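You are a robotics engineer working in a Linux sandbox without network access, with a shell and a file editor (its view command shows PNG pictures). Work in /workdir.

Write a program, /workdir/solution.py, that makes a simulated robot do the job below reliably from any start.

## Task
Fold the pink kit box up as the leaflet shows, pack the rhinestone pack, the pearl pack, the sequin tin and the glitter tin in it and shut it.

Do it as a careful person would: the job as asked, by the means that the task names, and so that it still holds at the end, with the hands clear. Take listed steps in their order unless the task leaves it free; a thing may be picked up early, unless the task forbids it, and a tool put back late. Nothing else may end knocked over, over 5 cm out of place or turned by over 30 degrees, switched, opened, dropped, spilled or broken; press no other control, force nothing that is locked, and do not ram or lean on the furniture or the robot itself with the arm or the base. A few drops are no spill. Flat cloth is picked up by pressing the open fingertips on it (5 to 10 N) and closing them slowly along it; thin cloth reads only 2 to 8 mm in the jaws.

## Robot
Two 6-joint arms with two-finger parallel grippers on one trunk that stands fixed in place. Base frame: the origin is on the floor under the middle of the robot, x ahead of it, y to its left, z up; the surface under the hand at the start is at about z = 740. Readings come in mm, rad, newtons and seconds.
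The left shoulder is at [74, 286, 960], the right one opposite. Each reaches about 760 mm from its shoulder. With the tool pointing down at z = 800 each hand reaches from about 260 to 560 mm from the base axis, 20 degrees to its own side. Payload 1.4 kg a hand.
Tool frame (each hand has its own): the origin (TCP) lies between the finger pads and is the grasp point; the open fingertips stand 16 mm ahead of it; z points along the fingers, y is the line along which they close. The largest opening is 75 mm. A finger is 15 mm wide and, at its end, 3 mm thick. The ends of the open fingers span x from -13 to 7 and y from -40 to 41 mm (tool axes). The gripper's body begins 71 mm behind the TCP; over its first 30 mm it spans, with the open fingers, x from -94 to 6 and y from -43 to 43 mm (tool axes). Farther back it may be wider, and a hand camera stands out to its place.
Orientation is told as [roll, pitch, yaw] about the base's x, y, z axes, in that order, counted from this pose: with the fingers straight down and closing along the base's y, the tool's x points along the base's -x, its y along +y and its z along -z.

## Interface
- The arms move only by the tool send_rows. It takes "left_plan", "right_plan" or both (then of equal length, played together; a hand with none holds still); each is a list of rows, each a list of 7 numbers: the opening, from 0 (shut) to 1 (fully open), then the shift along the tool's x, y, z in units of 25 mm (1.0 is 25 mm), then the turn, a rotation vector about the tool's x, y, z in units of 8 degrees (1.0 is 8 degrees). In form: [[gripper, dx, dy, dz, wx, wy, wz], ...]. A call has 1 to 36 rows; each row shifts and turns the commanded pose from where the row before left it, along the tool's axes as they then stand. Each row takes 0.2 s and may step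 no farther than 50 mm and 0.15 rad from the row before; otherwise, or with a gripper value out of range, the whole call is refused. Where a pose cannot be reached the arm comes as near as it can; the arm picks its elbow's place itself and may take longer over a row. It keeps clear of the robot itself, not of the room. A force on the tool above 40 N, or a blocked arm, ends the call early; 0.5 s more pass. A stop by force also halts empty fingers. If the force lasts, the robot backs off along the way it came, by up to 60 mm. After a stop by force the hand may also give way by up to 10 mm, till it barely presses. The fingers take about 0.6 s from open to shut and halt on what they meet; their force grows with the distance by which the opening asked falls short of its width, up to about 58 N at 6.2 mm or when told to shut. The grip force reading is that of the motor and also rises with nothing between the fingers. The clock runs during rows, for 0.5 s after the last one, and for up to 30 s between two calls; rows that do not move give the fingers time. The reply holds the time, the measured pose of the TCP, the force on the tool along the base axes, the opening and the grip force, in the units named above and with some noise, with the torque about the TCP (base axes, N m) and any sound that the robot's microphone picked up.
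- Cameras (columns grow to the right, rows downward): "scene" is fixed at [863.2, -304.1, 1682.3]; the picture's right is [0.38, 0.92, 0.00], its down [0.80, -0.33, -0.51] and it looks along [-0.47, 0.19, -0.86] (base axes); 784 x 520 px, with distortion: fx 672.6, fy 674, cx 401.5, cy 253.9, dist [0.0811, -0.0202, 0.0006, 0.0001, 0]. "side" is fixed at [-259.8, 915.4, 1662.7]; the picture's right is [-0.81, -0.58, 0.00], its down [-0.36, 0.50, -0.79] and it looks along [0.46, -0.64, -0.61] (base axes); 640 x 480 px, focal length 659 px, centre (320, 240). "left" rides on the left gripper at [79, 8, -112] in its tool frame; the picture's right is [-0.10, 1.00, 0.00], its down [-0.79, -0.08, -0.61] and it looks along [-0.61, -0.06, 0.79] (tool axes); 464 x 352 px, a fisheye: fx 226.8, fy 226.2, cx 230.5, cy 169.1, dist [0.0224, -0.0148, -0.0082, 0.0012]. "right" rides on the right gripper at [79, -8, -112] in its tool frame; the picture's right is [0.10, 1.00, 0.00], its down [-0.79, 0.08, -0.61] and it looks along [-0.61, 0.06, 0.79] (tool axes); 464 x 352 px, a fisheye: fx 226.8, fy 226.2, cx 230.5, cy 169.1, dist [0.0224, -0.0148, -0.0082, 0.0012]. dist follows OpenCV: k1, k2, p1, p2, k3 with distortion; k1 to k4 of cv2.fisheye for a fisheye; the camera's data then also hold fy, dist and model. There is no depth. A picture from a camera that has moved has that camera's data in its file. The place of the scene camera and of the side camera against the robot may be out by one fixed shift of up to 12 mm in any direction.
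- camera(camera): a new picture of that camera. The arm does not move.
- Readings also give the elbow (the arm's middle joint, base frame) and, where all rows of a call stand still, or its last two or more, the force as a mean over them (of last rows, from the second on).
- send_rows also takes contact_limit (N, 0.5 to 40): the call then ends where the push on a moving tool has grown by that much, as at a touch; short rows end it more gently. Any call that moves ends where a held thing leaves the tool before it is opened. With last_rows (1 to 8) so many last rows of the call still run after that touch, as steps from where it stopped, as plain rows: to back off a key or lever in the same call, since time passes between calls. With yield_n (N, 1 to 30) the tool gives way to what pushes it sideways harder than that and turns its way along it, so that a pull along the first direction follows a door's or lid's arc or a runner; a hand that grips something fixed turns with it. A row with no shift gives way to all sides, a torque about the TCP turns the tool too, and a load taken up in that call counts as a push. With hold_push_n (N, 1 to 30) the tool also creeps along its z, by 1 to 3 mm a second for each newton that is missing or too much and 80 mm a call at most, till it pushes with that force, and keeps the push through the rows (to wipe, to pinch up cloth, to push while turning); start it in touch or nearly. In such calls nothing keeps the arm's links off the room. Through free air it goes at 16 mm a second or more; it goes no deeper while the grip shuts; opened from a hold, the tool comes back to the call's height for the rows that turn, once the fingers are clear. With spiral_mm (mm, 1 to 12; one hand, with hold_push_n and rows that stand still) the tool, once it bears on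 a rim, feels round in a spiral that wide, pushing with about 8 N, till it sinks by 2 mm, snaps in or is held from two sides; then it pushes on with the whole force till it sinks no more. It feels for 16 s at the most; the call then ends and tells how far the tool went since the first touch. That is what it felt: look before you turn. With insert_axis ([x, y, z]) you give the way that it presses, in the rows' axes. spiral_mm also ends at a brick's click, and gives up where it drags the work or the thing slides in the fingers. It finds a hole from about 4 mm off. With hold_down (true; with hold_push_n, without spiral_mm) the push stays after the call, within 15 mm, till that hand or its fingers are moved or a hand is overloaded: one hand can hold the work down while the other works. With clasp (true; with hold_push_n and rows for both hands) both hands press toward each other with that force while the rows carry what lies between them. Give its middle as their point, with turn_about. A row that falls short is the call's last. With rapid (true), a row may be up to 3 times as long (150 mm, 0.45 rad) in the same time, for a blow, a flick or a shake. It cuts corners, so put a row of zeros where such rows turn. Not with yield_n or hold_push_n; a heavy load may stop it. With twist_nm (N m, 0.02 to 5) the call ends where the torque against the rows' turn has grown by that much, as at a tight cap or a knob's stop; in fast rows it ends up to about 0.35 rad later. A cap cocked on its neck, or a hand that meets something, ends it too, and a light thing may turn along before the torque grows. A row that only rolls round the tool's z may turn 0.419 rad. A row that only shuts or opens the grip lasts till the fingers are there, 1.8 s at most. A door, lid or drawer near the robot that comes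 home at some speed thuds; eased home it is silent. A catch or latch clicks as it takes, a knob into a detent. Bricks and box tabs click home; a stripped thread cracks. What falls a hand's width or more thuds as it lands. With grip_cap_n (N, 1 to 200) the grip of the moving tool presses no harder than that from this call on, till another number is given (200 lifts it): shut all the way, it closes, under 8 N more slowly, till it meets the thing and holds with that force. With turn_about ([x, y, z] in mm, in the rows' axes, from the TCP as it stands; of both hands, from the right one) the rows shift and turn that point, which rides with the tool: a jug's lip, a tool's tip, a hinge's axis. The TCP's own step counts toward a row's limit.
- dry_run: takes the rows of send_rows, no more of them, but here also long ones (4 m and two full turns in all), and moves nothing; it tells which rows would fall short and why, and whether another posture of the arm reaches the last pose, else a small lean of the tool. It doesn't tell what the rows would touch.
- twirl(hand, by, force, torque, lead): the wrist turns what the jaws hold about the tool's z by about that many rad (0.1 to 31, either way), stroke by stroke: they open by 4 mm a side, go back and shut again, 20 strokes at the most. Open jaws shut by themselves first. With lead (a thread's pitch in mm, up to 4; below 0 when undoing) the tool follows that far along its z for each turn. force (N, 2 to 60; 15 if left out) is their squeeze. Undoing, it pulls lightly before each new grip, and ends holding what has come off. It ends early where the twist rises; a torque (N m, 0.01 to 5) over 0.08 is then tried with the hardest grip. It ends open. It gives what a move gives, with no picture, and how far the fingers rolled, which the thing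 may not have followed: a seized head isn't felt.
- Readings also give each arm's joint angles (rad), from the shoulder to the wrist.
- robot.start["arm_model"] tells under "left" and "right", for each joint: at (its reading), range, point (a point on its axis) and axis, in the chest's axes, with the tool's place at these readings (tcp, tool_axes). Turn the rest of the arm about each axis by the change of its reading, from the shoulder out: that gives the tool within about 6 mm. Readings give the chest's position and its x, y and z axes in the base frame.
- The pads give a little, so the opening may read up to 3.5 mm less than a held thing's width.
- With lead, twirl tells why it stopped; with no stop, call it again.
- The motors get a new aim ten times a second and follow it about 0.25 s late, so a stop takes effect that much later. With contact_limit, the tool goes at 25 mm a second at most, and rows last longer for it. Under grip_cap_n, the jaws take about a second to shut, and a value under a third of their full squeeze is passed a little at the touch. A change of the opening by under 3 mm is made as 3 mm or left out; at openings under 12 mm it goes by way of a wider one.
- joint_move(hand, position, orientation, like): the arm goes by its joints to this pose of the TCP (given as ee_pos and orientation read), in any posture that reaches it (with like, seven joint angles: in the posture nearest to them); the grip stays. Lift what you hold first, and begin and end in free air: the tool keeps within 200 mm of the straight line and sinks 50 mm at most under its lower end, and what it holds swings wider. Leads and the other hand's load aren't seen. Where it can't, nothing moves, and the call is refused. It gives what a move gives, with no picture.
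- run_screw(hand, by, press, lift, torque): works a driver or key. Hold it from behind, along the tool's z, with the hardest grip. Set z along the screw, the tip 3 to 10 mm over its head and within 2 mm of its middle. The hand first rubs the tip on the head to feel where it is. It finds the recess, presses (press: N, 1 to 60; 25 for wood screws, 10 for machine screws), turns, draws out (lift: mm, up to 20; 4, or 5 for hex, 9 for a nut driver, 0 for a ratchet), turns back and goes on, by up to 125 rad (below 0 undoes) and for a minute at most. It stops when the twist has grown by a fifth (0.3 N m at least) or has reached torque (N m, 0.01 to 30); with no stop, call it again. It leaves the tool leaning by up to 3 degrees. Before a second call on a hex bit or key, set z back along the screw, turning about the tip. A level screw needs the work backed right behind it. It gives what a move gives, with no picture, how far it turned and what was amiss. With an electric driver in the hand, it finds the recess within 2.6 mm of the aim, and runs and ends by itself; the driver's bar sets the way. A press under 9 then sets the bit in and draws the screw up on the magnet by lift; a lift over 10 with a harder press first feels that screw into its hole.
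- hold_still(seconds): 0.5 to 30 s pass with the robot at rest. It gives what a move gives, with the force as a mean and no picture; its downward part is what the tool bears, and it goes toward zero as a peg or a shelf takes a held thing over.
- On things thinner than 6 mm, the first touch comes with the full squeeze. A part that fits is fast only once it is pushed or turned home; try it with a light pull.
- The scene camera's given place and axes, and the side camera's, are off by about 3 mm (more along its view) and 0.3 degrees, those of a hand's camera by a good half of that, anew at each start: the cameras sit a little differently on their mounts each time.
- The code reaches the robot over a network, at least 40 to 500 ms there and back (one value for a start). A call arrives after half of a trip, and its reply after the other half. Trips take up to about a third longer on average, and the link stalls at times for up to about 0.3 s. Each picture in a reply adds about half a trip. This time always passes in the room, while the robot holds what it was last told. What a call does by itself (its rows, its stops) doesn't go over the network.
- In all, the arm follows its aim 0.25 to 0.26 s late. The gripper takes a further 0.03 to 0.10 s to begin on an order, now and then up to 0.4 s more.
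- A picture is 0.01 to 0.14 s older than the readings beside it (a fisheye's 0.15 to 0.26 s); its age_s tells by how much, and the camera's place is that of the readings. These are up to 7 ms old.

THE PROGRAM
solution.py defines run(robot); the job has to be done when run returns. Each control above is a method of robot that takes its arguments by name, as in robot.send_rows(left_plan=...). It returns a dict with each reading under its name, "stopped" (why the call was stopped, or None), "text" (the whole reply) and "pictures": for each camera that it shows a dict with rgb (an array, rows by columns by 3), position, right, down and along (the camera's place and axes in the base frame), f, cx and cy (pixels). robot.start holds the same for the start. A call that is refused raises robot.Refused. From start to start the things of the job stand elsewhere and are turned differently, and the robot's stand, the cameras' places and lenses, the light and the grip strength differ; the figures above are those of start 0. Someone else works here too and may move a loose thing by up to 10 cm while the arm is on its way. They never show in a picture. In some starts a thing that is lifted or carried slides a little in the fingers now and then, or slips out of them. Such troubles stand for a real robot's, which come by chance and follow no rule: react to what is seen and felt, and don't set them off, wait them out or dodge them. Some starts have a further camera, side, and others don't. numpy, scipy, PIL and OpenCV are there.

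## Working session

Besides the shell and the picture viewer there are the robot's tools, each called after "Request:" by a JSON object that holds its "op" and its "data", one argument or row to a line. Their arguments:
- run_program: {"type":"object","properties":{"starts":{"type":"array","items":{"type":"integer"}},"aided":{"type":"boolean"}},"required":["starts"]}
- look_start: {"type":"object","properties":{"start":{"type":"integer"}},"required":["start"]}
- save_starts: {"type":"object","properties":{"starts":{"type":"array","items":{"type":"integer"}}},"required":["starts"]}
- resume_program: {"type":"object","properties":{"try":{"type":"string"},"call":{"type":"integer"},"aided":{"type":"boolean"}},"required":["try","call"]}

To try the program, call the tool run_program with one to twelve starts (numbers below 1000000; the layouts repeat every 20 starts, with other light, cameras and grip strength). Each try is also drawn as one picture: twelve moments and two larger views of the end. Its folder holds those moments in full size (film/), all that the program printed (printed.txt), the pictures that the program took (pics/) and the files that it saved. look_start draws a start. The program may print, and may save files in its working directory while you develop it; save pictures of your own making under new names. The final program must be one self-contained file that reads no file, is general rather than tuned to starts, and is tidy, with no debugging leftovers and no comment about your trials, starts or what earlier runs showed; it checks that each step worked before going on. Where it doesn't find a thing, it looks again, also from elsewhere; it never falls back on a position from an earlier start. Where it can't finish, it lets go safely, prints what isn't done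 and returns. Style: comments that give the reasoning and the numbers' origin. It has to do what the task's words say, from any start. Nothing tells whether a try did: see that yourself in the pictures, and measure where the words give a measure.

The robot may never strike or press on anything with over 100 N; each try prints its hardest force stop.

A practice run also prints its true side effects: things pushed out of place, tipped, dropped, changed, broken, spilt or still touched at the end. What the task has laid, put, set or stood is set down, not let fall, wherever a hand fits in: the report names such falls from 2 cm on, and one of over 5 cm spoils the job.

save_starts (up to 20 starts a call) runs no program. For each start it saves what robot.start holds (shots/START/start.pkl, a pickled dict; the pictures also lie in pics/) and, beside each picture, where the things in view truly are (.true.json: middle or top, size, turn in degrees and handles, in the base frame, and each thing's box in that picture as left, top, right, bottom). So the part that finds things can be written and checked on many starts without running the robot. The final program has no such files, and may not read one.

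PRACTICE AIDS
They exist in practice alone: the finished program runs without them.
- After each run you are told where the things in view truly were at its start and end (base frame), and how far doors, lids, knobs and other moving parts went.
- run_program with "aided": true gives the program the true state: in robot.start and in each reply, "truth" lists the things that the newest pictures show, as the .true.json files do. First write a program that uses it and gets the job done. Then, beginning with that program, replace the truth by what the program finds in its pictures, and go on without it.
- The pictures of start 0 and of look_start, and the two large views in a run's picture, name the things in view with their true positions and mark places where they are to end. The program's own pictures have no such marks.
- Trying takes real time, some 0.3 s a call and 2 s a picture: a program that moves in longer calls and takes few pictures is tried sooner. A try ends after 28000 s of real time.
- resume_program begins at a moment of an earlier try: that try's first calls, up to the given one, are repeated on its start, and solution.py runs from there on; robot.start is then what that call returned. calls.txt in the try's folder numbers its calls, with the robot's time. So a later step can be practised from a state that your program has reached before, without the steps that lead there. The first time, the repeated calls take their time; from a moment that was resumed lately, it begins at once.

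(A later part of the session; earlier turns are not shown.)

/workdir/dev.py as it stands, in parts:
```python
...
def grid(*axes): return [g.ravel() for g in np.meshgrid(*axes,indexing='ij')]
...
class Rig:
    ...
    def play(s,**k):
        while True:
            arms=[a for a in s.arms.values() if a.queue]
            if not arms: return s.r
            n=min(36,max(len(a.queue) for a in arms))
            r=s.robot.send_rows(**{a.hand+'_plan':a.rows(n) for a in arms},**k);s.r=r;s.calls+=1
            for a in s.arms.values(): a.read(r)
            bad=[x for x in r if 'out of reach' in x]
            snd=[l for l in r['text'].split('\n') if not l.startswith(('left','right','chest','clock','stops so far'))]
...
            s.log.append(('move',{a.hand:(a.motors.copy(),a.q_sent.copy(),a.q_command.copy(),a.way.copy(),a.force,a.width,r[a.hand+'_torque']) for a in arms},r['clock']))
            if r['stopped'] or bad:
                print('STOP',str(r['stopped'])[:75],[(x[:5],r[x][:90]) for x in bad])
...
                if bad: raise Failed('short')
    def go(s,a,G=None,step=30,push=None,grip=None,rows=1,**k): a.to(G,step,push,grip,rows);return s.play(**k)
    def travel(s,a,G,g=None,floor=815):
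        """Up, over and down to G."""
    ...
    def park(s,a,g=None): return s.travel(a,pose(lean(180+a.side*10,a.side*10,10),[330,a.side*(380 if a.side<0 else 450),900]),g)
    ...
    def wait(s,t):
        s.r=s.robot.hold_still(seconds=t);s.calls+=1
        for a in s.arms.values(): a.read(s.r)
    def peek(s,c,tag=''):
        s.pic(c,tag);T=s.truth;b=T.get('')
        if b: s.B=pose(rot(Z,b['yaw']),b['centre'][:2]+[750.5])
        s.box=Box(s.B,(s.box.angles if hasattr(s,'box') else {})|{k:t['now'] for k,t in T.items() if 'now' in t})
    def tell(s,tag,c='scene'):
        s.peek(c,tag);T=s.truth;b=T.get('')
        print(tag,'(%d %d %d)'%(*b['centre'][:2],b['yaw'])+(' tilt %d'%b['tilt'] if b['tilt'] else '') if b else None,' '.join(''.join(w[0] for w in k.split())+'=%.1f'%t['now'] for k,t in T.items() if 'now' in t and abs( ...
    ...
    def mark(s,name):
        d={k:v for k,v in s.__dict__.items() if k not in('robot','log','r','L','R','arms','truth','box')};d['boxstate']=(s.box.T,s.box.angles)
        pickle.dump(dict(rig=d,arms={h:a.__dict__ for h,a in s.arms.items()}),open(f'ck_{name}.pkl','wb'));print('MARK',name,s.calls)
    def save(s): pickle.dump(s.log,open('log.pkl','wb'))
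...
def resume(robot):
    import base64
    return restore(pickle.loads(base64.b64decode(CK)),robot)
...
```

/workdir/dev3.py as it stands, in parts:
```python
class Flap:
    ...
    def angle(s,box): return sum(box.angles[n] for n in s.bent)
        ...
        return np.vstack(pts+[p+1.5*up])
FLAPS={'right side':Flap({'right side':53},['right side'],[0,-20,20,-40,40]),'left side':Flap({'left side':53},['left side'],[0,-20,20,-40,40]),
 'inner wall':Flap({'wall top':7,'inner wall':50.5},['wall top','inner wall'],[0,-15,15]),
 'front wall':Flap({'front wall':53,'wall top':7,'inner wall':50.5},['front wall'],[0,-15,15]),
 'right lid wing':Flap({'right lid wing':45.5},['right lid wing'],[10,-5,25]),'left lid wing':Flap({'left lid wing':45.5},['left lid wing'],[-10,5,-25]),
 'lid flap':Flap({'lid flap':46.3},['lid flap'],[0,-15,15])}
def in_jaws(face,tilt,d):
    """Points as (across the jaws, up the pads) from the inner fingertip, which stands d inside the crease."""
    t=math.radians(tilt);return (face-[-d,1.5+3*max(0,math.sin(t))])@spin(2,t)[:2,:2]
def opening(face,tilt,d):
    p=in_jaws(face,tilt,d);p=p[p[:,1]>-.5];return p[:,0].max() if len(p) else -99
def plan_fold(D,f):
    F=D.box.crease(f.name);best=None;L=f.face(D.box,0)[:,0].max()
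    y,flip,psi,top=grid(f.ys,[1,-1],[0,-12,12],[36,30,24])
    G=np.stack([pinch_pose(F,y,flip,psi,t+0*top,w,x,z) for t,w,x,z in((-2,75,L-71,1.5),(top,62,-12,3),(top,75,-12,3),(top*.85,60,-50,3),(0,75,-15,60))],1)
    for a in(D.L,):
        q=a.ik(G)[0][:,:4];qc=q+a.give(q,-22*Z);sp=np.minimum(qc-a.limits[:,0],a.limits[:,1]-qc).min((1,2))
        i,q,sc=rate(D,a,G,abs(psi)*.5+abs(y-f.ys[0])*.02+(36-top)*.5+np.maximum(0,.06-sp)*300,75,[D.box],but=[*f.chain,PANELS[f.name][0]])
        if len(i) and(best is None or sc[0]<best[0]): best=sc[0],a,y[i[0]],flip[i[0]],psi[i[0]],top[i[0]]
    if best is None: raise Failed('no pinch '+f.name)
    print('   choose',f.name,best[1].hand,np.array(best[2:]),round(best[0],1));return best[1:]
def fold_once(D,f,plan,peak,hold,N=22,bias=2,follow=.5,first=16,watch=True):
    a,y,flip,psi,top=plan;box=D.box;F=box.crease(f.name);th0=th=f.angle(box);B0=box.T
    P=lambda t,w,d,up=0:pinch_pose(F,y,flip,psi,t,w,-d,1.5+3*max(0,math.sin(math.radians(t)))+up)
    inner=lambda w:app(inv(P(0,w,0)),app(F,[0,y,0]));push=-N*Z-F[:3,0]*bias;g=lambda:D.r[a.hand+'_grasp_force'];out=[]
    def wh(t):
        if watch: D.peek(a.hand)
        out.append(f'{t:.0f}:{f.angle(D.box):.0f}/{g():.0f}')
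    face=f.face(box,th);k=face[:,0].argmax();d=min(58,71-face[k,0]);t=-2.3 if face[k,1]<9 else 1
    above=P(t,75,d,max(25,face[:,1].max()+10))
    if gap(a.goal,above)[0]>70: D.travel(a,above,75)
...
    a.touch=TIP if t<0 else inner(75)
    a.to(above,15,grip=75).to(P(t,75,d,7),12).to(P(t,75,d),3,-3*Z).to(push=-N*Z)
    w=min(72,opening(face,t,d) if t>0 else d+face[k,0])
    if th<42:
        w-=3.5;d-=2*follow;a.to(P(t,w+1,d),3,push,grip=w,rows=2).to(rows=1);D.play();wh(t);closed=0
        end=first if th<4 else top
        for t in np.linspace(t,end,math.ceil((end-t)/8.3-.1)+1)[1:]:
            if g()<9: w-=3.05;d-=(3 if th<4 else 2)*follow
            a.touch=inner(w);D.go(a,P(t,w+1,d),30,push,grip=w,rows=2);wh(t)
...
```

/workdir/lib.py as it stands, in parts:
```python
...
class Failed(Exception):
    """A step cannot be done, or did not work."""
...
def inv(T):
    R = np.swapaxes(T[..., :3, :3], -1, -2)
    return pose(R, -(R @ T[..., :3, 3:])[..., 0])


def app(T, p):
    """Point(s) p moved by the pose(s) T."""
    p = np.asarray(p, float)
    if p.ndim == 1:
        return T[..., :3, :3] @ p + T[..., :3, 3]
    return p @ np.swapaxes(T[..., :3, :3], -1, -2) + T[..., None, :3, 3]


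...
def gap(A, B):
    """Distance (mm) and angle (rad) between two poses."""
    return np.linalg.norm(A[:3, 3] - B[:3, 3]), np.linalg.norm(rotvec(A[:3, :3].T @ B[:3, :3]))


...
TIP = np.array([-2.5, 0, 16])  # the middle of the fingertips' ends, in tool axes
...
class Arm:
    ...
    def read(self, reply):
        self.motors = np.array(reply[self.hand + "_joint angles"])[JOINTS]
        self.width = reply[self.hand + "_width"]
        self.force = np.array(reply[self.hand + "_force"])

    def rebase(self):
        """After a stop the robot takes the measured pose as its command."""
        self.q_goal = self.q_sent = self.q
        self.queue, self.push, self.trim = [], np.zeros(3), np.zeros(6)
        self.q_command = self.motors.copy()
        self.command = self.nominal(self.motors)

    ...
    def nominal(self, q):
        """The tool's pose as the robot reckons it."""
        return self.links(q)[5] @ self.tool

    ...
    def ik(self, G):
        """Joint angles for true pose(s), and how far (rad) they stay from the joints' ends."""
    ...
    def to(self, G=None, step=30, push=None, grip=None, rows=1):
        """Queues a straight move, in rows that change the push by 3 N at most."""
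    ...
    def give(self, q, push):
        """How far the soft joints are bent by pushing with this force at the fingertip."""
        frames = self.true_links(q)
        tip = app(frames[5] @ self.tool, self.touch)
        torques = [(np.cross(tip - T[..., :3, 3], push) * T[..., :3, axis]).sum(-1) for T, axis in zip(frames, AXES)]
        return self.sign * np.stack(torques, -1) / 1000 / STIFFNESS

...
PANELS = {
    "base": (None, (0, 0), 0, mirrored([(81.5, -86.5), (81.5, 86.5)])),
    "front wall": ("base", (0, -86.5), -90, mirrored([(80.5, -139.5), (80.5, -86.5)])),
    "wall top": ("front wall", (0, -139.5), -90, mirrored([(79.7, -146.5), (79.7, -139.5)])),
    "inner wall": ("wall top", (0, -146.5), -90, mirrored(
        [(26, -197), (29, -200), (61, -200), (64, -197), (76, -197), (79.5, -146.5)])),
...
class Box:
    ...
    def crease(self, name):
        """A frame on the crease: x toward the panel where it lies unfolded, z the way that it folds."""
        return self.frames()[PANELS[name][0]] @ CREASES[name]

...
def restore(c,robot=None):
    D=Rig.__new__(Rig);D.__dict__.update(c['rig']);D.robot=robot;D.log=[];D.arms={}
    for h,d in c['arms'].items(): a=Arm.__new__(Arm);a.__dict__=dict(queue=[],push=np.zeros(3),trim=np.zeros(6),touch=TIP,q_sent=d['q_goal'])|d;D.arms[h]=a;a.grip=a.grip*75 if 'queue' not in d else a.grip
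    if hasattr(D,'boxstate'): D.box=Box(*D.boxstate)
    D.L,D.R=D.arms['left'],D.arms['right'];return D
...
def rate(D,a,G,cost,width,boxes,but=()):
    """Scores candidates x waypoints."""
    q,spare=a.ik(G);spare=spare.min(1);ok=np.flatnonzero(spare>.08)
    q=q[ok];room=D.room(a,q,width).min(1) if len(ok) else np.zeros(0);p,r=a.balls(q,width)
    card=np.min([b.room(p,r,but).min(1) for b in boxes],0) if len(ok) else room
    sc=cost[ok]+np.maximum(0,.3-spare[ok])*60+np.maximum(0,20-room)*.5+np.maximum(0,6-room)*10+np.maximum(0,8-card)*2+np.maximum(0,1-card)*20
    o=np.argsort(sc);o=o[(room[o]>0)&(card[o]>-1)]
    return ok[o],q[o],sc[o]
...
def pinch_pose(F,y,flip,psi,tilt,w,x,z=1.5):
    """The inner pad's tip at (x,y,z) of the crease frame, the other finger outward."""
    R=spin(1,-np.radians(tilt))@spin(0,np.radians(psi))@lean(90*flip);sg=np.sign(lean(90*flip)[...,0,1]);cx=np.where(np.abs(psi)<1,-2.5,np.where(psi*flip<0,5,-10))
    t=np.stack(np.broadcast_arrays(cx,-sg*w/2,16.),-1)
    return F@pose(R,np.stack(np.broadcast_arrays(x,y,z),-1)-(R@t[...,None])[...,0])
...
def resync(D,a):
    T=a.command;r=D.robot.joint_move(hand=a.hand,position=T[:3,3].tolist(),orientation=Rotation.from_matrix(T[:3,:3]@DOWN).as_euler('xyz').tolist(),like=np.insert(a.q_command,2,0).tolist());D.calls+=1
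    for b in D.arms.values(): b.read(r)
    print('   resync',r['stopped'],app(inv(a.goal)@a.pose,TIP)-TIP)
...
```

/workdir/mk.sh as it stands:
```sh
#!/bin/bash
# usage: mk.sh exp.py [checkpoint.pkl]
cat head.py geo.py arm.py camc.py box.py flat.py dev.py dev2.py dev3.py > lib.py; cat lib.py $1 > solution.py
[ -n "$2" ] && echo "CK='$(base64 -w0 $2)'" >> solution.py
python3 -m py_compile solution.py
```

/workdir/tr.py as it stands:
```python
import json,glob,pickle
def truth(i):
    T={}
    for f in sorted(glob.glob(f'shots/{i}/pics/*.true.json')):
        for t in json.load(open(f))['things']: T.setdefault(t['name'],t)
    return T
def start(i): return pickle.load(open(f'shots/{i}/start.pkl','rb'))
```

Request:
{"op": "resume_program", "data": {
  "try": "runs/009_start10",
  "call": 63,
  "aided": true
}}

```text
start 10: the program ran to its end; ended at 335 s after 212 calls; force stops 1, the hardest at 40 N; side effects: none; picture: runs/023_start10/film.png
truly, at the start (base frame, mm): pink kit box middle [385.0, 65.0, 750.0], turned -1.0 degrees; rhinestone pack middle [365.0, -179.0, 758.0], turned 112.0 degrees; pink kit box inside top [385.0, 67.0, 752.0], turned -1.0 degrees; pearl pack middle [265.0, -118.0, 758.0], turned -83.0 degrees; sequin tin middle [279.0, -210.0, 758.0], turned -78.0 degrees; glitter tin middle [260.0, -299.0, 758.0], turned 15.0 degrees; pink kit box left side middle [277.0, 67.0, 750.0], turned to -0.0 degrees (shut 90.0, open 0.0); pink kit box left front ear middle [275.0, -46.0, 750.0], turned to -0.0 degrees (shut 90.0, open 0.0); pink kit box front wall middle [383.0, -48.0, 750.0], turned to -0.0 degrees (shut 90.0, open 0.0); teal project board middle [385.0, 67.0, 744.0], turned -91.0 degrees; pink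 kit box wall top middle [383.0, -78.0, 750.0], turned to -0.0 degrees (shut 90.0, open 0.0); pink kit box left back ear middle [278.0, 179.0, 750.0], turned to 0.0 degrees (shut 90.0, open 0.0); pink kit box inner wall middle [382.0, -107.0, 750.0], turned to -0.0 degrees (shut 90.0, open 0.0); pink kit box back wall middle [386.0, 179.0, 750.0], turned to -0.0 degrees (shut 90.0, open 0.0); pink kit box right side middle [493.0, 64.0, 750.0], turned to -0.0 degrees (shut 90.0, open 0.0); pink kit box right front ear middle [491.0, -49.0, 750.0], turned to -0.0 degrees (shut 90.0, open 0.0)
truly, at the end (base frame, mm): pink kit box middle [380.0, 66.0, 751.0], turned -1.0 degrees; rhinestone pack middle [365.0, -179.0, 758.0], turned 112.0 degrees; pink kit box inside top [380.0, 68.0, 752.0], turned -1.0 degrees; pearl pack middle [265.0, -118.0, 758.0], turned -83.0 degrees; sequin tin middle [279.0, -210.0, 758.0], turned -78.0 degrees; glitter tin middle [260.0, -299.0, 758.0], turned 15.0 degrees; pink kit box inner wall middle [378.0, -107.0, 753.0], turned to -1.1 degrees (shut 90.0, open 0.0); pink kit box wall top middle [378.0, -77.0, 751.0], turned to 5.9 degrees (shut 90.0, open 0.0); pink kit box front wall middle [378.0, -47.0, 750.0], turned to -0.0 degrees (shut 90.0, open 0.0); pink kit box left front ear middle [275.0, -45.0, 765.0], turned to -0.0 degrees (shut 90.0, open 0.0); pink kit box right front ear middle [486.0, -48.0, 751.0], turned to 0.2 degrees (shut 90.0, open 0.0); teal project board middle [385.0, 67.0, 744.0], turned -91.0 degrees; pink kit box left side middle [276.0, 67.0, 765.0], turned to 33.6 degrees (shut 90.0, open 0.0); pink kit box right side middle [488.0, 65.0, 751.0], turned to 0.1 degrees (shut 90.0, open 0.0); pink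 kit box back wall middle [381.0, 179.0, 751.0], turned to -0.0 degrees (shut 90.0, open 0.0); pink kit box left back ear middle [278.0, 180.0, 765.0], turned to 0.1 degrees (shut 90.0, open 0.0)
truly, parts that move: pink kit box left side turns from 90 (shut) to 0 (open) degrees: -0 at the start, -0 to 63.9 on the way, 33.6 at the end; pink kit box left front ear turns from 90 (shut) to 0 (open) degrees: -0 at the start, -0 to -0 on the way, -0 at the end; pink kit box front wall turns from 90 (shut) to 0 (open) degrees: -0 at the start, -0.2 to 0.1 on the way, -0 at the end; pink kit box wall top turns from 90 (shut) to 0 (open) degrees: -0 at the start, -0 to 20 on the way, 5.9 at the end; pink kit box left back ear turns from 90 (shut) to 0 (open) degrees: 0 at the start, 0 to 0.1 on the way, 0.1 at the end; pink kit box inner wall turns from 90 (shut) to 0 (open) degrees: -0 at the start, -1.6 to 14.9 on the way, -1.1 at the end; pink kit box back wall turns from 90 (shut) to 0 (open) degrees: -0 at the start, -0 to 0.1 on the way, -0 at the end; pink kit box right side turns from 90 (shut) to 0 (open) degrees: -0 at the start, -0.2 to 8.9 on the way, 0.1 at the end
start (385 65 -1) 
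   choose left side left [ 0 -1  0 30] 3.0
   -2:0/0 4:7/4 10:15/12 16:2/0 c 16:2/0 16:2/0 -> 1.7 drift 1
   -2:2/0 4:7/0 10:4/0 16:4/0 c 16:4/0 16:4/0 -> 4.1 drift 0
   -2:4/0 6:11/4 14:21/14 22:31/8 30:40/6 30:40/6 30:40/6 -> 17.9 drift 0
   1:18/0 8:27/9 16:36/3 23:46/6 30:54/4 30:54/4 30:54/4 -> 26.6 drift 0
   1:27/0 8:34/9 16:44/1 23:54/2 30:64/1 c 30:63/7 30:63/7 -> 33.9 drift -1
   choose right side left [ 0  1  0 36] 0.1
TEXT ['stopped in row 2 (left hand): the force on the tool passed its limit at 40 N (the readings are from after the stop); the commanded pose is now the measured one']
STOP stopped in row 2 (left hand): the force on the tool passed its limit at 40 N (the readings are from after the stop); the commanded pose is now the measured one []
   -2:0/10 4:9/8 10:0/0 16:0/0 c 16:0/0 16:0/0 -> 0.2 drift -3
   -2:-0/0 4:0/0 10:0/0 16:0/0 c 16:0/0 16:0/0 -> 0.1 drift 0
   -2:-0/1 4:0/0 10:0/0 16:0/0 c 16:0/0 16:0/0 -> 0.1 drift -1
   -2:-0/1 4:0/0 10:0/0 16:0/0 c 16:0/0 16:0/0 -> 0.1 drift 0
   -2:-0/0 4:0/0 10:0/0 16:0/0 c 16:0/0 16:0/0 -> 0.1 drift -1
sides (380 64 -1) 
MARK a 224
   choose wall top left [ 0 -1 12 36] 10.3
   -2:0/6 4:8/0 11:16/11 17:24/8 24:31/5 24:31/5 24:31/5 -> 0.9 drift -1
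   -2:1/3 4:9/13 11:17/11 17:25/7 24:33/7 24:33/7 24:33/7 -> 2.8 drift 0
   -2:3/5 4:11/12 11:19/10 17:27/6 24:33/4 24:33/4 c 24:33/8 -> 4.8 drift -1
```

```bash
cd /workdir
python3 - <<'E'
s=open('/workdir/dev.py').read()
s=s.replace("""                for a in arms: a.rebase()
""","""                for a in arms: a.rebase();a.lost=True
""").replace("if snd: print('TEXT',snd)","if snd and not r['stopped']: print('TEXT',snd)").replace("print('STOP',r['stopped'],","print('STOP',str(r['stopped'])[:75],")
open('/workdir/dev.py','w').write(s)
s=open('/workdir/dev3.py').read()
s=s.replace("    if gap(a.goal,above)[0]>70: D.travel(a,above,75)\n","    if gap(a.goal,above)[0]>70: D.travel(a,above,75)\n    if getattr(a,'lost',0): D.go(a,above,grip=75);resync(D,a);a.lost=False\n")
open('/workdir/dev3.py','w').write(s)
E
cat > e12.py <<'E'
def trial(D,N,psi,share,yaw=0):
    a=D.L;f=FLAPS['right side'];y,flip=0,1;F=D.box.crease(f.name);B0=D.box.T
    P=lambda t,w,d,up=0:pinch_pose(F,y,flip,psi,t,w,-d,1.5+3*max(0,math.sin(math.radians(t)))+up)
    inner=lambda w:app(inv(P(0,75,0)),app(F,[0,y,0]))*[1,w/75,1];g=lambda:D.r[a.hand+'_grasp_force'];out=[]
    d=18;t=-2.3-(share>.6);above=P(t,75,d,25)
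    if gap(a.goal,above)[0]>70: D.travel(a,above,75)
    if getattr(a,'lost',0): D.go(a,above,grip=75);resync(D,a);a.lost=False
    a.touch=inner(75*(1-2*share))
    a.to(above,15,grip=75).to(P(t,75,d,7),12).to(P(t,75,d),3,-3*Z).to(push=-(N if share<.6 else 22)*Z)
    w=68;d-=1;a.to(P(t,w+1,d),3,grip=w,rows=2).to(rows=1);D.play();out.append(g())
    if g()<4: w-=3.05;d-=2;D.go(a,P(t,w+1,d),3,grip=w);out.append(g())
    a.touch=inner(w);t=6;D.go(a,P(t,w+1,d),30,-N*Z,grip=w,rows=3);D.peek('left');th=f.angle(D.box);fz=a.force[2];out.append(-1);out.append(g())
    for _ in range(3):
        w-=3.05;d-=2.5;D.go(a,P(t,w+1,d),30,grip=w);out.append(g())
    D.peek('left');th2=f.angle(D.box)
    a.to(P(t,75,d),10,grip=75,rows=2).to(P(0,75,d,25),12,0*Z);D.play();D.peek('left')
    print(N,psi,share,' '.join('|' if x<0 else '%.0f'%x for x in out),f'th {th:.1f} {th2:.1f} Fz {fz:.0f} rest {f.angle(D.box):.1f} drift {((D.box.T-B0)[:3,3]@F[:3,0]):.0f}')
def run(robot):
    D=resume(robot)
    try:
        D.tell('start')
        for N in(13,21):
            for share in(.5,.85):
                for psi in(0,15,-15,25): trial(D,N,psi,share)
    except Failed as e: print(e)
    finally: D.save()
E
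./mk.sh e12.py runs/009_start10/ck_cal.pkl; W=90 python3 mock.py | head -3
```

```text
mock ok
```

Request:
{"op": "resume_program", "data": {
  "try": "runs/009_start10",
  "call": 63,
  "aided": true
}}

```text
start 10: the program ran to its end; ended at 128 s after 11 calls; force stops 0; side effects: none; picture: runs/024_start10/film.png
truly, at the start (base frame, mm): pink kit box middle [385.0, 65.0, 750.0], turned -1.0 degrees; rhinestone pack middle [365.0, -179.0, 758.0], turned 112.0 degrees; pink kit box inside top [385.0, 67.0, 752.0], turned -1.0 degrees; pearl pack middle [265.0, -118.0, 758.0], turned -83.0 degrees; sequin tin middle [279.0, -210.0, 758.0], turned -78.0 degrees; glitter tin middle [260.0, -299.0, 758.0], turned 15.0 degrees; pink kit box left side middle [277.0, 67.0, 750.0], turned to -0.0 degrees (shut 90.0, open 0.0); pink kit box left front ear middle [275.0, -46.0, 750.0], turned to -0.0 degrees (shut 90.0, open 0.0); pink kit box front wall middle [383.0, -48.0, 750.0], turned to -0.0 degrees (shut 90.0, open 0.0); teal project board middle [385.0, 67.0, 744.0], turned -91.0 degrees; pink kit box wall top middle [383.0, -78.0, 750.0], turned to -0.0 degrees (shut 90.0, open 0.0); pink kit box left back ear middle [278.0, 179.0, 750.0], turned to 0.0 degrees (shut 90.0, open 0.0); pink kit box inner wall middle [382.0, -107.0, 750.0], turned to -0.0 degrees (shut 90.0, open 0.0); pink kit box back wall middle [386.0, 179.0, 750.0], turned to -0.0 degrees (shut 90.0, open 0.0); pink kit box right side middle [493.0, 64.0, 750.0], turned to -0.0 degrees (shut 90.0, open 0.0); pink kit box right front ear middle [491.0, -49.0, 750.0], turned to -0.0 degrees (shut 90.0, open 0.0)
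truly, at the end (base frame, mm): pink kit box middle [384.0, 65.0, 750.0], turned -1.0 degrees; rhinestone pack middle [365.0, -179.0, 758.0], turned 112.0 degrees; pink kit box inside top [384.0, 67.0, 752.0], turned -1.0 degrees; pearl pack middle [265.0, -118.0, 758.0], turned -83.0 degrees; sequin tin middle [279.0, -210.0, 758.0], turned -78.0 degrees; glitter tin middle [260.0, -299.0, 758.0], turned 15.0 degrees; pink kit box right side middle [492.0, 64.0, 751.0], turned to 0.1 degrees (shut 90.0, open 0.0); teal project board middle [385.0, 67.0, 744.0], turned -91.0 degrees; pink kit box right back ear middle [494.0, 176.0, 751.0], turned to 0.1 degrees (shut 90.0, open 0.0); pink kit box right front ear middle [490.0, -49.0, 751.0], turned to 0.0 degrees (shut 90.0, open 0.0); pink kit box back wall middle [386.0, 179.0, 751.0], turned to 0.0 degrees (shut 90.0, open 0.0); pink kit box front wall middle [382.0, -48.0, 751.0], turned to 0.0 degrees (shut 90.0, open 0.0); pink kit box wall top middle [382.0, -78.0, 751.0], turned to -0.0 degrees (shut 90.0, open 0.0); pink kit box inner wall middle [381.0, -107.0, 751.0], turned to -0.0 degrees (shut 90.0, open 0.0); pink kit box left side middle [276.0, 67.0, 751.0], turned to 0.0 degrees (shut 90.0, open 0.0); pink kit box right lid wing middle [485.0, 289.0, 751.0], turned to 0.0 degrees (shut 90.0, open 0.0)
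truly, parts that move: pink kit box left side turns from 90 (shut) to 0 (open) degrees: -0 at the start, -0 to -0 on the way, 0 at the end; pink kit box left front ear turns from 90 (shut) to 0 (open) degrees: -0 at the start, -0 to -0 on the way, -0 at the end; pink kit box front wall turns from 90 (shut) to 0 (open) degrees: -0 at the start, -0 to 0.1 on the way, 0 at the end; pink kit box wall top turns from 90 (shut) to 0 (open) degrees: -0 at the start, -0 to -0 on the way, -0 at the end; pink kit box left back ear turns from 90 (shut) to 0 (open) degrees: 0 at the start, 0 to 0 on the way, 0 at the end; pink kit box inner wall turns from 90 (shut) to 0 (open) degrees: -0 at the start, -0 to -0 on the way, -0 at the end; pink kit box back wall turns from 90 (shut) to 0 (open) degrees: -0 at the start, -0 to 0.1 on the way, 0 at the end; pink kit box right side turns from 90 (shut) to 0 (open) degrees: -0 at the start, -0 to 0.7 on the way, 0.1 at the end
start (385 65 -1) 
13 0 0.5 5 | 0 0 0 0 th 0.0 0.1 Fz 11 rest 0.1 drift -1
the left arm does not reach [486.  69. 794.]
```

```bash
cd /workdir; sed -i 's/y,flip=0,1;F=D.box.crease(f.name);B0/y=55;F=D.box.crease(f.name);B0/; s/def trial(D,N,psi,share,yaw=0)/def trial(D,N,psi,share,flip=1)/; s/for psi in(0,15,-15,25)/for psi in(0,-12,-25,10)/; s/for N in(13,21)/for N in(21,15)/; s/except Failed as e: print(e)/except Failed as e: print("NOTE",e)/' e12.py; ./mk.sh e12.py runs/009_start10/ck_cal.pkl; W=90 python3 mock.py | head -3
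```

```text
mock ok
```

Request:
{"op": "resume_program", "data": {
  "try": "runs/009_start10",
  "call": 63,
  "aided": true
}}

```text
start 10: the program ran to its end; ended at 306 s after 153 calls; force stops 0; side effects: none; picture: runs/025_start10/film.png
truly, at the start (base frame, mm): pink kit box middle [385.0, 65.0, 750.0], turned -1.0 degrees; rhinestone pack middle [365.0, -179.0, 758.0], turned 112.0 degrees; pink kit box inside top [385.0, 67.0, 752.0], turned -1.0 degrees; pearl pack middle [265.0, -118.0, 758.0], turned -83.0 degrees; sequin tin middle [279.0, -210.0, 758.0], turned -78.0 degrees; glitter tin middle [260.0, -299.0, 758.0], turned 15.0 degrees; pink kit box left side middle [277.0, 67.0, 750.0], turned to -0.0 degrees (shut 90.0, open 0.0); pink kit box left front ear middle [275.0, -46.0, 750.0], turned to -0.0 degrees (shut 90.0, open 0.0); pink kit box front wall middle [383.0, -48.0, 750.0], turned to -0.0 degrees (shut 90.0, open 0.0); teal project board middle [385.0, 67.0, 744.0], turned -91.0 degrees; pink kit box wall top middle [383.0, -78.0, 750.0], turned to -0.0 degrees (shut 90.0, open 0.0); pink kit box left back ear middle [278.0, 179.0, 750.0], turned to 0.0 degrees (shut 90.0, open 0.0); pink kit box inner wall middle [382.0, -107.0, 750.0], turned to -0.0 degrees (shut 90.0, open 0.0); pink kit box back wall middle [386.0, 179.0, 750.0], turned to -0.0 degrees (shut 90.0, open 0.0); pink kit box right side middle [493.0, 64.0, 750.0], turned to -0.0 degrees (shut 90.0, open 0.0); pink kit box right front ear middle [491.0, -49.0, 750.0], turned to -0.0 degrees (shut 90.0, open 0.0)
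truly, at the end (base frame, mm): pink kit box middle [374.0, 64.0, 750.0], turned -1.0 degrees; rhinestone pack middle [365.0, -179.0, 758.0], turned 112.0 degrees; pink kit box inside top [374.0, 66.0, 752.0], turned -1.0 degrees; pearl pack middle [263.0, -118.0, 758.0], turned -85.0 degrees; sequin tin middle [279.0, -210.0, 758.0], turned -78.0 degrees; glitter tin middle [260.0, -299.0, 758.0], turned 15.0 degrees; pink kit box right back ear middle [483.0, 176.0, 751.0], turned to 0.1 degrees (shut 90.0, open 0.0); pink kit box right side middle [482.0, 63.0, 751.0], turned to 0.6 degrees (shut 90.0, open 0.0); teal project board middle [385.0, 67.0, 744.0], turned -91.0 degrees; pink kit box back wall middle [375.0, 177.0, 751.0], turned to 0.1 degrees (shut 90.0, open 0.0); pink kit box right lid wing middle [474.0, 288.0, 751.0], turned to 0.0 degrees (shut 90.0, open 0.0); pink kit box right front ear middle [481.0, -50.0, 751.0], turned to 0.0 degrees (shut 90.0, open 0.0); pink kit box lid middle [376.0, 285.0, 751.0], turned to -0.1 degrees (shut 90.0, open 0.0); pink kit box front wall middle [373.0, -49.0, 751.0], turned to 0.1 degrees (shut 90.0, open 0.0); pink kit box left back ear middle [267.0, 178.0, 751.0], turned to 0.1 degrees (shut 90.0, open 0.0); pink kit box left side middle [266.0, 65.0, 751.0], turned to 0.2 degrees (shut 90.0, open 0.0)
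truly, parts that move: pink kit box left side turns from 90 (shut) to 0 (open) degrees: -0 at the start, -0 to 0.2 on the way, 0.2 at the end; pink kit box left front ear turns from 90 (shut) to 0 (open) degrees: -0 at the start, -0 to -0 on the way, -0 at the end; pink kit box front wall turns from 90 (shut) to 0 (open) degrees: -0 at the start, -0 to 0.3 on the way, 0.1 at the end; pink kit box wall top turns from 90 (shut) to 0 (open) degrees: -0 at the start, -0 to -0 on the way, 0 at the end; pink kit box left back ear turns from 90 (shut) to 0 (open) degrees: 0 at the start, 0 to 0.2 on the way, 0.1 at the end; pink kit box inner wall turns from 90 (shut) to 0 (open) degrees: -0 at the start, -0 to -0 on the way, -0 at the end; pink kit box back wall turns from 90 (shut) to 0 (open) degrees: -0 at the start, -0 to 0.2 on the way, 0.1 at the end; pink kit box right side turns from 90 (shut) to 0 (open) degrees: -0 at the start, -0.1 to 11.9 on the way, 0.6 at the end
start (385 65 -1) 
21 0 0.5 9 | 8 11 9 10 th 11.3 9.5 Fz 18 rest 0.3 drift -3
21 -12 0.5 11 | 9 0 0 0 th 11.5 0.2 Fz 19 rest 0.2 drift -1
21 -25 0.5 9 | 6 11 6 12 th 11.0 9.1 Fz 18 rest 0.4 drift -1
21 10 0.5 11 | 9 11 0 0 th 10.5 0.5 Fz 19 rest 0.5 drift -2
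21 0 0.85 0 3 | 0 0 0 0 th 1.0 1.0 Fz 18 rest 1.0 drift 0
21 -12 0.85 0 1 | 0 0 0 0 th 1.4 1.4 Fz 18 rest 1.4 drift 0
21 -25 0.85 0 5 | 3 10 7 6 th 11.3 9.0 Fz 17 rest 0.4 drift -1
21 10 0.85 5 | 0 0 0 0 th 0.5 0.5 Fz 17 rest 0.5 drift 0
15 0 0.5 10 | 7 0 0 0 th 11.9 0.2 Fz 13 rest 0.2 drift -1
15 -12 0.5 5 | 0 0 0 0 th 0.2 0.2 Fz 13 rest 0.2 drift 0
15 -25 0.5 7 | 4 0 0 0 th 11.1 0.4 Fz 13 rest 0.4 drift -1
15 10 0.5 6 | 4 8 0 0 th 10.9 0.4 Fz 13 rest 0.4 drift -2
15 0 0.85 0 1 | 0 0 0 0 th 0.4 0.4 Fz 13 rest 0.4 drift 1
15 -12 0.85 0 1 | 0 0 0 0 th 1.5 1.4 Fz 12 rest 1.4 drift 0
15 -25 0.85 0 3 | 0 0 0 0 th 0.7 0.7 Fz 13 rest 0.7 drift 0
15 10 0.85 2 1 | 0 0 0 0 th 0.6 0.6 Fz 13 rest 0.6 drift 0
```

```bash
cd /workdir
python3 - <<'E'
exec(open('/workdir/lib.py').read())
D=restore(pickle.load(open('/workdir/runs/009_start10/ck_cal.pkl','rb')));a=D.L
for run in('019','023'):
    out=[]
    for e in pickle.load(open(f'/workdir/runs/{run}_start10/log.pkl','rb')):
        if e[0]=='move' and 'left' in e[1]:
            m,qs,qc=e[1]['left'][:3];d,an=gap(a.nominal(m),a.nominal(qc))
            if d>48: out.append((round(d),round(math.degrees(an)),round(np.abs(m-qc).max(),2)))
    print(run,[tuple(float(x) for x in o) for o in out])
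E
grep -n "blocked" runs/019_start10/printed.txt | cut -c1-250
```

```text
019 [(84.0, 8.0, 0.14), (70.0, 7.0, 0.11), (65.0, 6.0, 0.1), (76.0, 10.0, 0.09), (88.0, 13.0, 0.09), (100.0, 17.0, 0.13), (74.0, 4.0, 0.12), (61.0, 4.0, 0.11), (70.0, 8.0, 0.1), (84.0, 12.0, 0.09), (96.0, 15.0, 0.11), (107.0, 18.0, 0.14), (114.0, 20.0, 0.18), (73.0, 5.0, 0.12), (59.0, 4.0, 0.1), (68.0, 8.0, 0.09), (82.0, 12.0, 0.09), (94.0, 15.0, 0.11), (106.0, 19.0, 0.15), (113.0, 21.0, 0.2), (71.0, 5.0, 0.12), (57.0, 4.0, 0.11), (66.0, 8.0, 0.09), (80.0, 12.0, 0.09), (90.0, 15.0, 0.11), (102.0, 18.0, 0.14), (123.0, 23.0, 0.21), (69.0, 5.0, 0.11), (56.0, 4.0, 0.09), (65.0, 8.0, 0.09), (76.0, 11.0, 0.09), (89.0, 15.0, 0.1), (101.0, 18.0, 0.15), (124.0, 24.0, 0.24), (68.0, 5.0, 0.11), (53.0, 3.0, 0.09), (62.0, 7.0, 0.09), (75.0, 11.0, 0.09), (87.0, 15.0, 0.1), (99.0, 17.0, 0.14), (104.0, 19.0, 0.17), (63.0, 1.0, 0.16), (53.0, 2.0, 0.12), (53.0, 3.0, 0.1), (55.0, 5.0, 0.09)]
023 [(53.0, 6.0, 0.2), (70.0, 11.0, 0.26), (54.0, 6.0, 0.2), (69.0, 10.0, 0.24), (54.0, 7.0, 0.21), (68.0, 10.0, 0.25), (70.0, 11.0, 0.27), (86.0, 13.0, 0.11), (82.0, 11.0, 0.11), (100.0, 11.0, 0.22), (102.0, 17.0, 0.11), (100.0, 17.0, 0.12), (87.0, 14.0, 0.12), (80.0, 11.0, 0.1), (89.0, 14.0, 0.11), (101.0, 17.0, 0.12), (101.0, 17.0, 0.12), (86.0, 13.0, 0.12), (80.0, 11.0, 0.1), (90.0, 15.0, 0.11), (100.0, 17.0, 0.11), (99.0, 17.0, 0.12), (87.0, 14.0, 0.13), (80.0, 11.0, 0.11), (89.0, 14.0, 0.11), (101.0, 17.0, 0.11), (100.0, 17.0, 0.11), (87.0, 13.0, 0.12), (81.0, 11.0, 0.1), (90.0, 14.0, 0.1), (101.0, 17.0, 0.12), (101.0, 17.0, 0.12), (91.0, 12.0, 0.12), (84.0, 11.0, 0.11), (95.0, 14.0, 0.11), (105.0, 16.0, 0.11), (116.0, 19.0, 0.14), (91.0, 13.0, 0.12), (84.0, 11.0, 0.1), (94.0, 14.0, 0.11), (105.0, 16.0, 0.11), (115.0, 19.0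, 0.14), (90.0, 13.0, 0.12), (86.0, 11.0, 0.11), (95.0, 14.0, 0.11), (104.0, 16.0, 0.11), (116.0, 19.0, 0.13), (122.0, 20.0, 0.13)]
32:TEXT ['stops so far: 1', 'stopped in row 2 (left hand): the arm was blocked (hand on something outside); the commanded pose is now the measured one']
33:STOP stopped in row 2 (left hand): the arm was blocked (hand on something outside); the commanded pose is now the measured one []
```

```bash
cd /workdir
python3 - <<'E'
s=open('/workdir/dev3.py').read()
i=s.index('def plan_fold');s=s[:i]+'''def lead(a,q,push):
    return np.linalg.norm((a.nominal(q+a.give(q,push))-a.nominal(q))[...,:3,3],axis=-1)
def plan_fold(D,f,tops,arms=None):
    F=D.box.crease(f.name);best=None;th=f.angle(D.box);d=min(58,71-f.face(D.box,th)[:,0].max())
    y,flip,psi,top=grid(f.ys,[1,-1],[0,-12,12,-24,24],tops)
    G=np.stack([pinch_pose(F,y,flip,psi,t+0*top,w,x,z) for t,w,x,z in((-2,75,-d,1.5),(top,55,-d,4),(top,75,-d,4),(0,75,-min(d,25),65))],1)
    for a in arms or(D.L,):
        a.touch=TIP;q=a.ik(G)[0][:,:3];qc=q+a.give(q,-18*Z);sp=np.minimum(qc-a.limits[:,0],a.limits[:,1]-qc).min((1,2))
        cost=abs(psi)*.2+abs(y-f.ys[0])*.02+(max(tops)-top)*.7+np.maximum(0,.06-sp)*300+np.maximum(0,lead(a,q[:,0],-22*Z)-70)*.2
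        i,q,sc=rate(D,a,G,cost,75,[D.box],but=[*f.chain,PANELS[f.name][0]]+(['base'] if 'wall top' in f.chain else[]))
        if len(i) and(best is None or sc[0]<best[0]): best=sc[0],a,y[i[0]],flip[i[0]],psi[i[0]],top[i[0]]
    if best is None: raise Failed('no pinch '+f.name)
    print('  choose',best[1].hand[0],*best[2:],end=' ');return best[1:]
def fold_once(D,f,peak,hold=8,N=22):
    box=D.box;F=box.crease(f.name);th0=th=f.angle(box);B0=box.T;out=[]
    first=th<3 and len(f.bent)==1
    a,y,flip,psi,top=plan_fold(D,f,[17] if first else [48,42,36,30,24] if th<43 else [32,26,20])
    P=lambda t,w,d,up=0:pinch_pose(F,y,flip,psi,t,w,-d,1.5+3*max(0,math.sin(math.radians(t)))+up)
    inner=lambda w:app(inv(P(0,75,0)),app(F,[0,y,0]))*[1,w/75,1];g=lambda:D.r[a.hand+'_grasp_force']
    def press(G): return -Z*min(N,N*98/lead(a,a.ik(G)[0],-N*Z))
    face=f.face(box,th);k=face[:,0].argmax();d=min(58,71-face[k,0]);t=-2.3 if face[k,1]<6 else 0
    above=P(t,75,d,max(25,face[:,1].max()+10))
    if gap(a.goal,above)[0]>70 or gap(a.goal,above)[1]>.6: D.travel(a,above,75)
    if getattr(a,'lost',0): D.go(a,above,grip=75);resync(D,a);a.lost=False
    a.touch=inner(10 if t<0 else 75)
    a.to(above,15,grip=75).to(P(t,75,d,7),12).to(P(t,75,d),3,-3*Z).to(push=press(P(t,75,d)))
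    w=min(72,d+face[k,0]);s0=max(0,in_jaws(face[k],t,d)[1])
    if th<43:
        w-=3;d-=1;a.to(P(t,w+1,d),3,grip=w,rows=2).to(rows=1);D.play();out.append(f'{g():.0f}');a.touch=inner(w*.7)
        for _ in range(2 if th<12 else 0):
            if g()<10: w-=3.05;d-=2.5;D.go(a,P(t,w+1,d),3,grip=w,rows=2);out.append(f'{g():.0f}')
        out.append('|')
        for t in np.linspace(t,top,math.ceil((top-t)/7.5)+1)[1:]:
            while in_jaws(f.face(box,th)[k],t,d)[1]<s0 and th<110: th+=.5
            need=in_jaws(f.face(box,th)[k],t,d)[0]-1
            if not first and(need<w-2 or g()<5 and d>8): w=min(need,w-3.05);d-=need-w
            a.touch=inner(w);G=P(t,w+1,d);D.go(a,G,30,press(G),grip=w,rows=2);out.append(f'{g():.0f}')
    else:
        th1,t1=th,t
        for th in np.linspace(th1,peak,15)[1:]:
            face=f.face(box,th);tt=t1+(top-t1)*min(1,(th-th1)/max(105-th1,25));p=in_jaws(face[int(len(face)*.62)],0,d)
            if th>110: tt=min(tt,math.degrees(math.atan2(p[1],p[0])))
            if in_jaws(face,tt,d)[:,0].min()<2: break
            t=tt;w=opening(face,t,d);a.touch=inner(w*np.interp(th,[120,170],[1,0]));G=P(t,w,d);a.to(G,20,press(G),grip=w)
            if th>120: D.play()
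        D.play()
    D.wait(hold);D.peek(a.hand);out.append(f'aim {th:.0f} is {f.angle(D.box):.0f} d {d:.0f} w {w:.0f} N {-a.push[2]:.0f}')
    rest=max(0,.65*(th-11*len(f.bent)));face=f.face(box,rest);back=min(d,66-face[:,0].max())
    if th>140: a.to(P(25,w,d),10)
    a.touch=inner(75);a.to(P(min(max(t,25*(th>140)),30),75,d),10,-10*Z,grip=75,rows=2).to(P(2,75,back,8),12,0*Z).to(P(0,75,back,max(25,face[:,1].max()+12)),15);D.play();D.peek(a.hand)
    print(' '.join(out),f'-> {f.angle(D.box):.1f} drift {((D.box.T-B0)[:3,3]@F[:3,0]):.0f}')
def fold(D,name,want,peak,tries=7,**k):
    f=FLAPS[name];print(name)
    for _ in range(tries):
        th=f.angle(D.box)
        if th>=want: return
        fold_once(D,f,peak,**k)
'''
s=s.replace("[0,-20,20,-40,40]","[0,-28,28,-55,55]")
open('/workdir/dev3.py','w').write(s)
E
cat > e11.py <<'E'
def run(robot):
    D=resume(robot)
    try:
        D.tell('start')
        fold(D,'left side',80,138,8);fold(D,'right side',80,138,8);D.mark('a')
        fold(D,'inner wall',95,178,8);D.park(D.L);D.tell('end');D.mark('b')
    except Failed as e: print('NOTE',e)
    finally: D.save()
E
./mk.sh e11.py runs/009_start10/ck_cal.pkl; W=130 python3 mock.py
```

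```text
mock ok
  choose l 0 -1 0 17 
10 | 10 10 10 aim 26 is 0 d 17 w 68 N 22 -> 10.1 drift 0
  choose l 0 -1 12 36 
10 | 10 10 10 10 10 aim 59 is 10 d 15 w 59 N 22 -> 30.9 drift 0
  choose l 0 -1 12 36 
10 | 10 10 10 10 10 aim 88 is 31 d 24 w 50 N 22 -> 50.3 drift 0
  choose l -55 -1 0 32 
aim 138 is 50 d 36 w 24 N 22 -> 82.5 drift 0
  choose l 28 1 0 17 
10 | 10 10 10 aim 26 is 0 d 17 w 68 N 22 -> 10.1 drift 0
  choose l 28 1 0 48 
10 | 10 10 10 10 10 10 10 aim 73 is 10 d 17 w 58 N 17 -> 40.3 drift 0
  choose l 28 1 0 48 
10 | 10 10 10 10 10 10 10 aim 110 is 40 d 28 w 37 N 17 -> 64.6 drift 0
  choose l 28 1 0 32 
aim 138 is 65 d 47 w 32 N 20 -> 82.5 drift 0
  choose l -15 -1 12 48 
10 | 10 10 10 10 10 10 10 aim 65 is 0 d 12 w 62 N 15 -> 27.9 drift 0
  choose l -15 -1 12 48 
10 | 10 10 10 10 10 10 10 aim 98 is 28 d 17 w 48 N 15 -> 49.7 drift 0
  choose l -15 -1 12 32 
aim 160 is 50 d 31 w 24 N 16 -> 89.5 drift 0
  choose l -15 -1 12 32 
aim 178 is 89 d 58 w 29 N 21 -> 101.4 drift 0
```

Request:
{"op": "resume_program", "data": {
  "try": "runs/009_start10",
  "call": 63,
  "aided": true
}}

```text
start 10: the program ran to its end; ended at 639 s after 256 calls; force stops 0; side effects: none; picture: runs/026_start10/film.png
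truly, at the start (base frame, mm): pink kit box middle [385.0, 65.0, 750.0], turned -1.0 degrees; rhinestone pack middle [365.0, -179.0, 758.0], turned 112.0 degrees; pink kit box inside top [385.0, 67.0, 752.0], turned -1.0 degrees; pearl pack middle [265.0, -118.0, 758.0], turned -83.0 degrees; sequin tin middle [279.0, -210.0, 758.0], turned -78.0 degrees; glitter tin middle [260.0, -299.0, 758.0], turned 15.0 degrees; pink kit box left side middle [277.0, 67.0, 750.0], turned to -0.0 degrees (shut 90.0, open 0.0); pink kit box left front ear middle [275.0, -46.0, 750.0], turned to -0.0 degrees (shut 90.0, open 0.0); pink kit box front wall middle [383.0, -48.0, 750.0], turned to -0.0 degrees (shut 90.0, open 0.0); teal project board middle [385.0, 67.0, 744.0], turned -91.0 degrees; pink kit box wall top middle [383.0, -78.0, 750.0], turned to -0.0 degrees (shut 90.0, open 0.0); pink kit box left back ear middle [278.0, 179.0, 750.0], turned to 0.0 degrees (shut 90.0, open 0.0); pink kit box inner wall middle [382.0, -107.0, 750.0], turned to -0.0 degrees (shut 90.0, open 0.0); pink kit box back wall middle [386.0, 179.0, 750.0], turned to -0.0 degrees (shut 90.0, open 0.0); pink kit box right side middle [493.0, 64.0, 750.0], turned to -0.0 degrees (shut 90.0, open 0.0); pink kit box right front ear middle [491.0, -49.0, 750.0], turned to -0.0 degrees (shut 90.0, open 0.0)
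truly, at the end (base frame, mm): pink kit box middle [357.0, 83.0, 750.0], turned -1.0 degrees; rhinestone pack middle [365.0, -179.0, 758.0], turned 112.0 degrees; pink kit box inside top [357.0, 85.0, 752.0], turned -1.0 degrees; pearl pack middle [247.0, -118.0, 758.0], turned -88.0 degrees; sequin tin middle [279.0, -210.0, 758.0], turned -78.0 degrees; glitter tin middle [260.0, -299.0, 758.0], turned 15.0 degrees; pink kit box lid flap middle [362.0, 408.0, 751.0], turned to 0.0 degrees (shut 90.0, open 0.0); pink kit box lid middle [361.0, 305.0, 750.0], turned to 0.0 degrees (shut 90.0, open 0.0); pink kit box left lid wing middle [263.0, 310.0, 751.0], turned to 0.1 degrees (shut 90.0, open 0.0); pink kit box right lid wing middle [458.0, 307.0, 751.0], turned to 0.4 degrees (shut 90.0, open 0.0); pink t-shirt middle [437.0, 640.0, 762.0], its own corners (two of the hem, then the upper outer ends) [[386.0, 617.0, 743.0], [441.0, 646.0, 742.0], [469.0, 578.0, 741.0], [393.0, 755.0, 741.0]], the middle of its top edge [482.0, 675.0, 742.0], 22% lying open; pink kit box left back ear middle [270.0, 197.0, 776.0], turned to 0.1 degrees (shut 90.0, open 0.0); pink kit box back wall middle [359.0, 197.0, 750.0], turned to -0.0 degrees (shut 90.0, open 0.0); pink kit box right back ear middle [445.0, 195.0, 777.0], turned to -0.3 degrees (shut 90.0, open 0.0); pink kit box inner wall middle [355.0, -51.0, 783.0], turned to 7.0 degrees (shut 90.0, open 0.0); pink kit box wall top middle [355.0, -56.0, 754.0], turned to 92.9 degrees (shut 90.0, open 0.0)
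truly, parts that move: pink kit box left side turns from 90 (shut) to 0 (open) degrees: -0 at the start, -0 to 127.4 on the way, 73.9 at the end; pink kit box left front ear turns from 90 (shut) to 0 (open) degrees: -0 at the start, -0 to -0 on the way, 0 at the end; pink kit box front wall turns from 90 (shut) to 0 (open) degrees: -0 at the start, -0.2 to 1.9 on the way, 0.1 at the end; pink kit box wall top turns from 90 (shut) to 0 (open) degrees: -0 at the start, -0.1 to 155.2 on the way, 92.9 at the end; pink kit box left back ear turns from 90 (shut) to 0 (open) degrees: 0 at the start, 0 to 0.1 on the way, 0.1 at the end; pink kit box inner wall turns from 90 (shut) to 0 (open) degrees: -0 at the start, -0 to 17.6 on the way, 7 at the end; pink kit box back wall turns from 90 (shut) to 0 (open) degrees: -0 at the start, -0.3 to 0.2 on the way, -0 at the end; pink kit box right side turns from 90 (shut) to 0 (open) degrees: -0 at the start, -0 to 137.6 on the way, 81.2 at the end
start (385 65 -1) 
left side
  choose l 0 -1 0 17 0 7 8 | 6 5 0 aim 25 is 2 d 12 w 62 N 22 -> 1.7 drift 1
  choose l 0 -1 0 17 0 4 6 | 5 3 0 aim 27 is 3 d 12 w 62 N 22 -> 2.8 drift 1
  choose l 0 -1 0 17 0 9 9 | 8 6 0 aim 28 is 3 d 12 w 62 N 22 -> 2.8 drift 1
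  choose l 0 -1 0 17 0 4 11 | 10 8 5 aim 28 is 23 d 12 w 62 N 22 -> 8.1 drift 1
  choose l 0 -1 12 36 6 3 5 | 4 12 7 4 5 1 aim 54 is 52 d 8 w 56 N 22 -> 27.2 drift 0
  choose l 0 -1 12 36 0 | 6 5 0 0 0 aim 80 is 75 d 19 w 52 N 22 -> 42.0 drift 0
  choose l 0 -1 12 36 0 | 0 0 0 0 0 aim 110 is 107 d 30 w 37 N 22 -> 62.2 drift 0
  choose l 0 -1 12 32 aim 138 is 127 d 45 w 30 N 22 -> 75.2 drift -1
right side
  choose l 28 1 0 17 9 13 | 12 9 5 aim 26 is 25 d 14 w 65 N 22 -> 9.6 drift -1
  choose l 28 1 0 48 6 11 | 8 4 6 1 3 0 0 aim 69 is 21 d 11 w 53 N 16 -> 20.6 drift -6
  choose l 28 1 0 48 3 | 0 0 0 0 0 0 0 aim 79 is 10 d 7 w 47 N 17 -> 9.7 drift 1
  choose l 28 1 0 48 STOP stopped in row 2 (left hand): the held thing left the tool; the commanded p []
8 13 | 11 5 2 5 2 4 0 aim 65 is 23 d 8 w 53 N 17 -> 22.8 drift -7
  choose l 28 1 0 48    resync None [-2.2 -2.4  4.7]
STOP stopped in row 2 (left hand): the held thing left the tool; the commanded p []
6 | 1 3 0 0 0 3 0 aim 90 is 35 d 19 w 49 N -0 -> 34.9 drift -8
  choose l 0 1 0 48    resync None [-2.3 -3.6  8.8]
8 | 0 0 0 0 0 1 0 aim 110 is 103 d 23 w 37 N 18 -> 59.3 drift -4
  choose l 0 1 0 32 aim 138 is 138 d 43 w 29 N 21 -> 81.6 drift 0
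MARK a 230
inner wall
  choose l -15 -1 0 48 10 | 8 5 1 4 1 0 0 aim 63 is 9 d 7 w 56 N 17 -> 8.8 drift -1
  choose l -15 -1 0 48 STOP stopped in row 2 (left hand): the held thing left the tool; the commanded p []
11 | 9 5 1 4 1 0 0 aim 69 is 15 d 8 w 55 N 17 -> 15.1 drift -6
  choose l -15 -1 0 48    resync None [-1.2  4.   4.9]
4 | 9 5 6 0 3 5 0 aim 75 is 21 d 9 w 56 N 18 -> 21.2 drift -8
  choose l -15 -1 0 48 11 | 6 4 2 0 1 5 2 aim 82 is 75 d 9 w 53 N 18 -> 37.0 drift -3
  choose l -15 -1 0 48 0 | 0 0 0 0 0 0 0 aim 110 is 112 d 18 w 39 N 19 -> 62.8 drift 0
  choose l -15 -1 0 32 aim 170 is 150 d 41 w 24 N 21 -> 88.0 drift 0
  choose l -15 -1 0 32 aim 178 is 168 d 58 w 29 N 22 -> 99.9 drift 0
end (357 83 -1) iw=7.0 wt=92.9
MARK b 319
```

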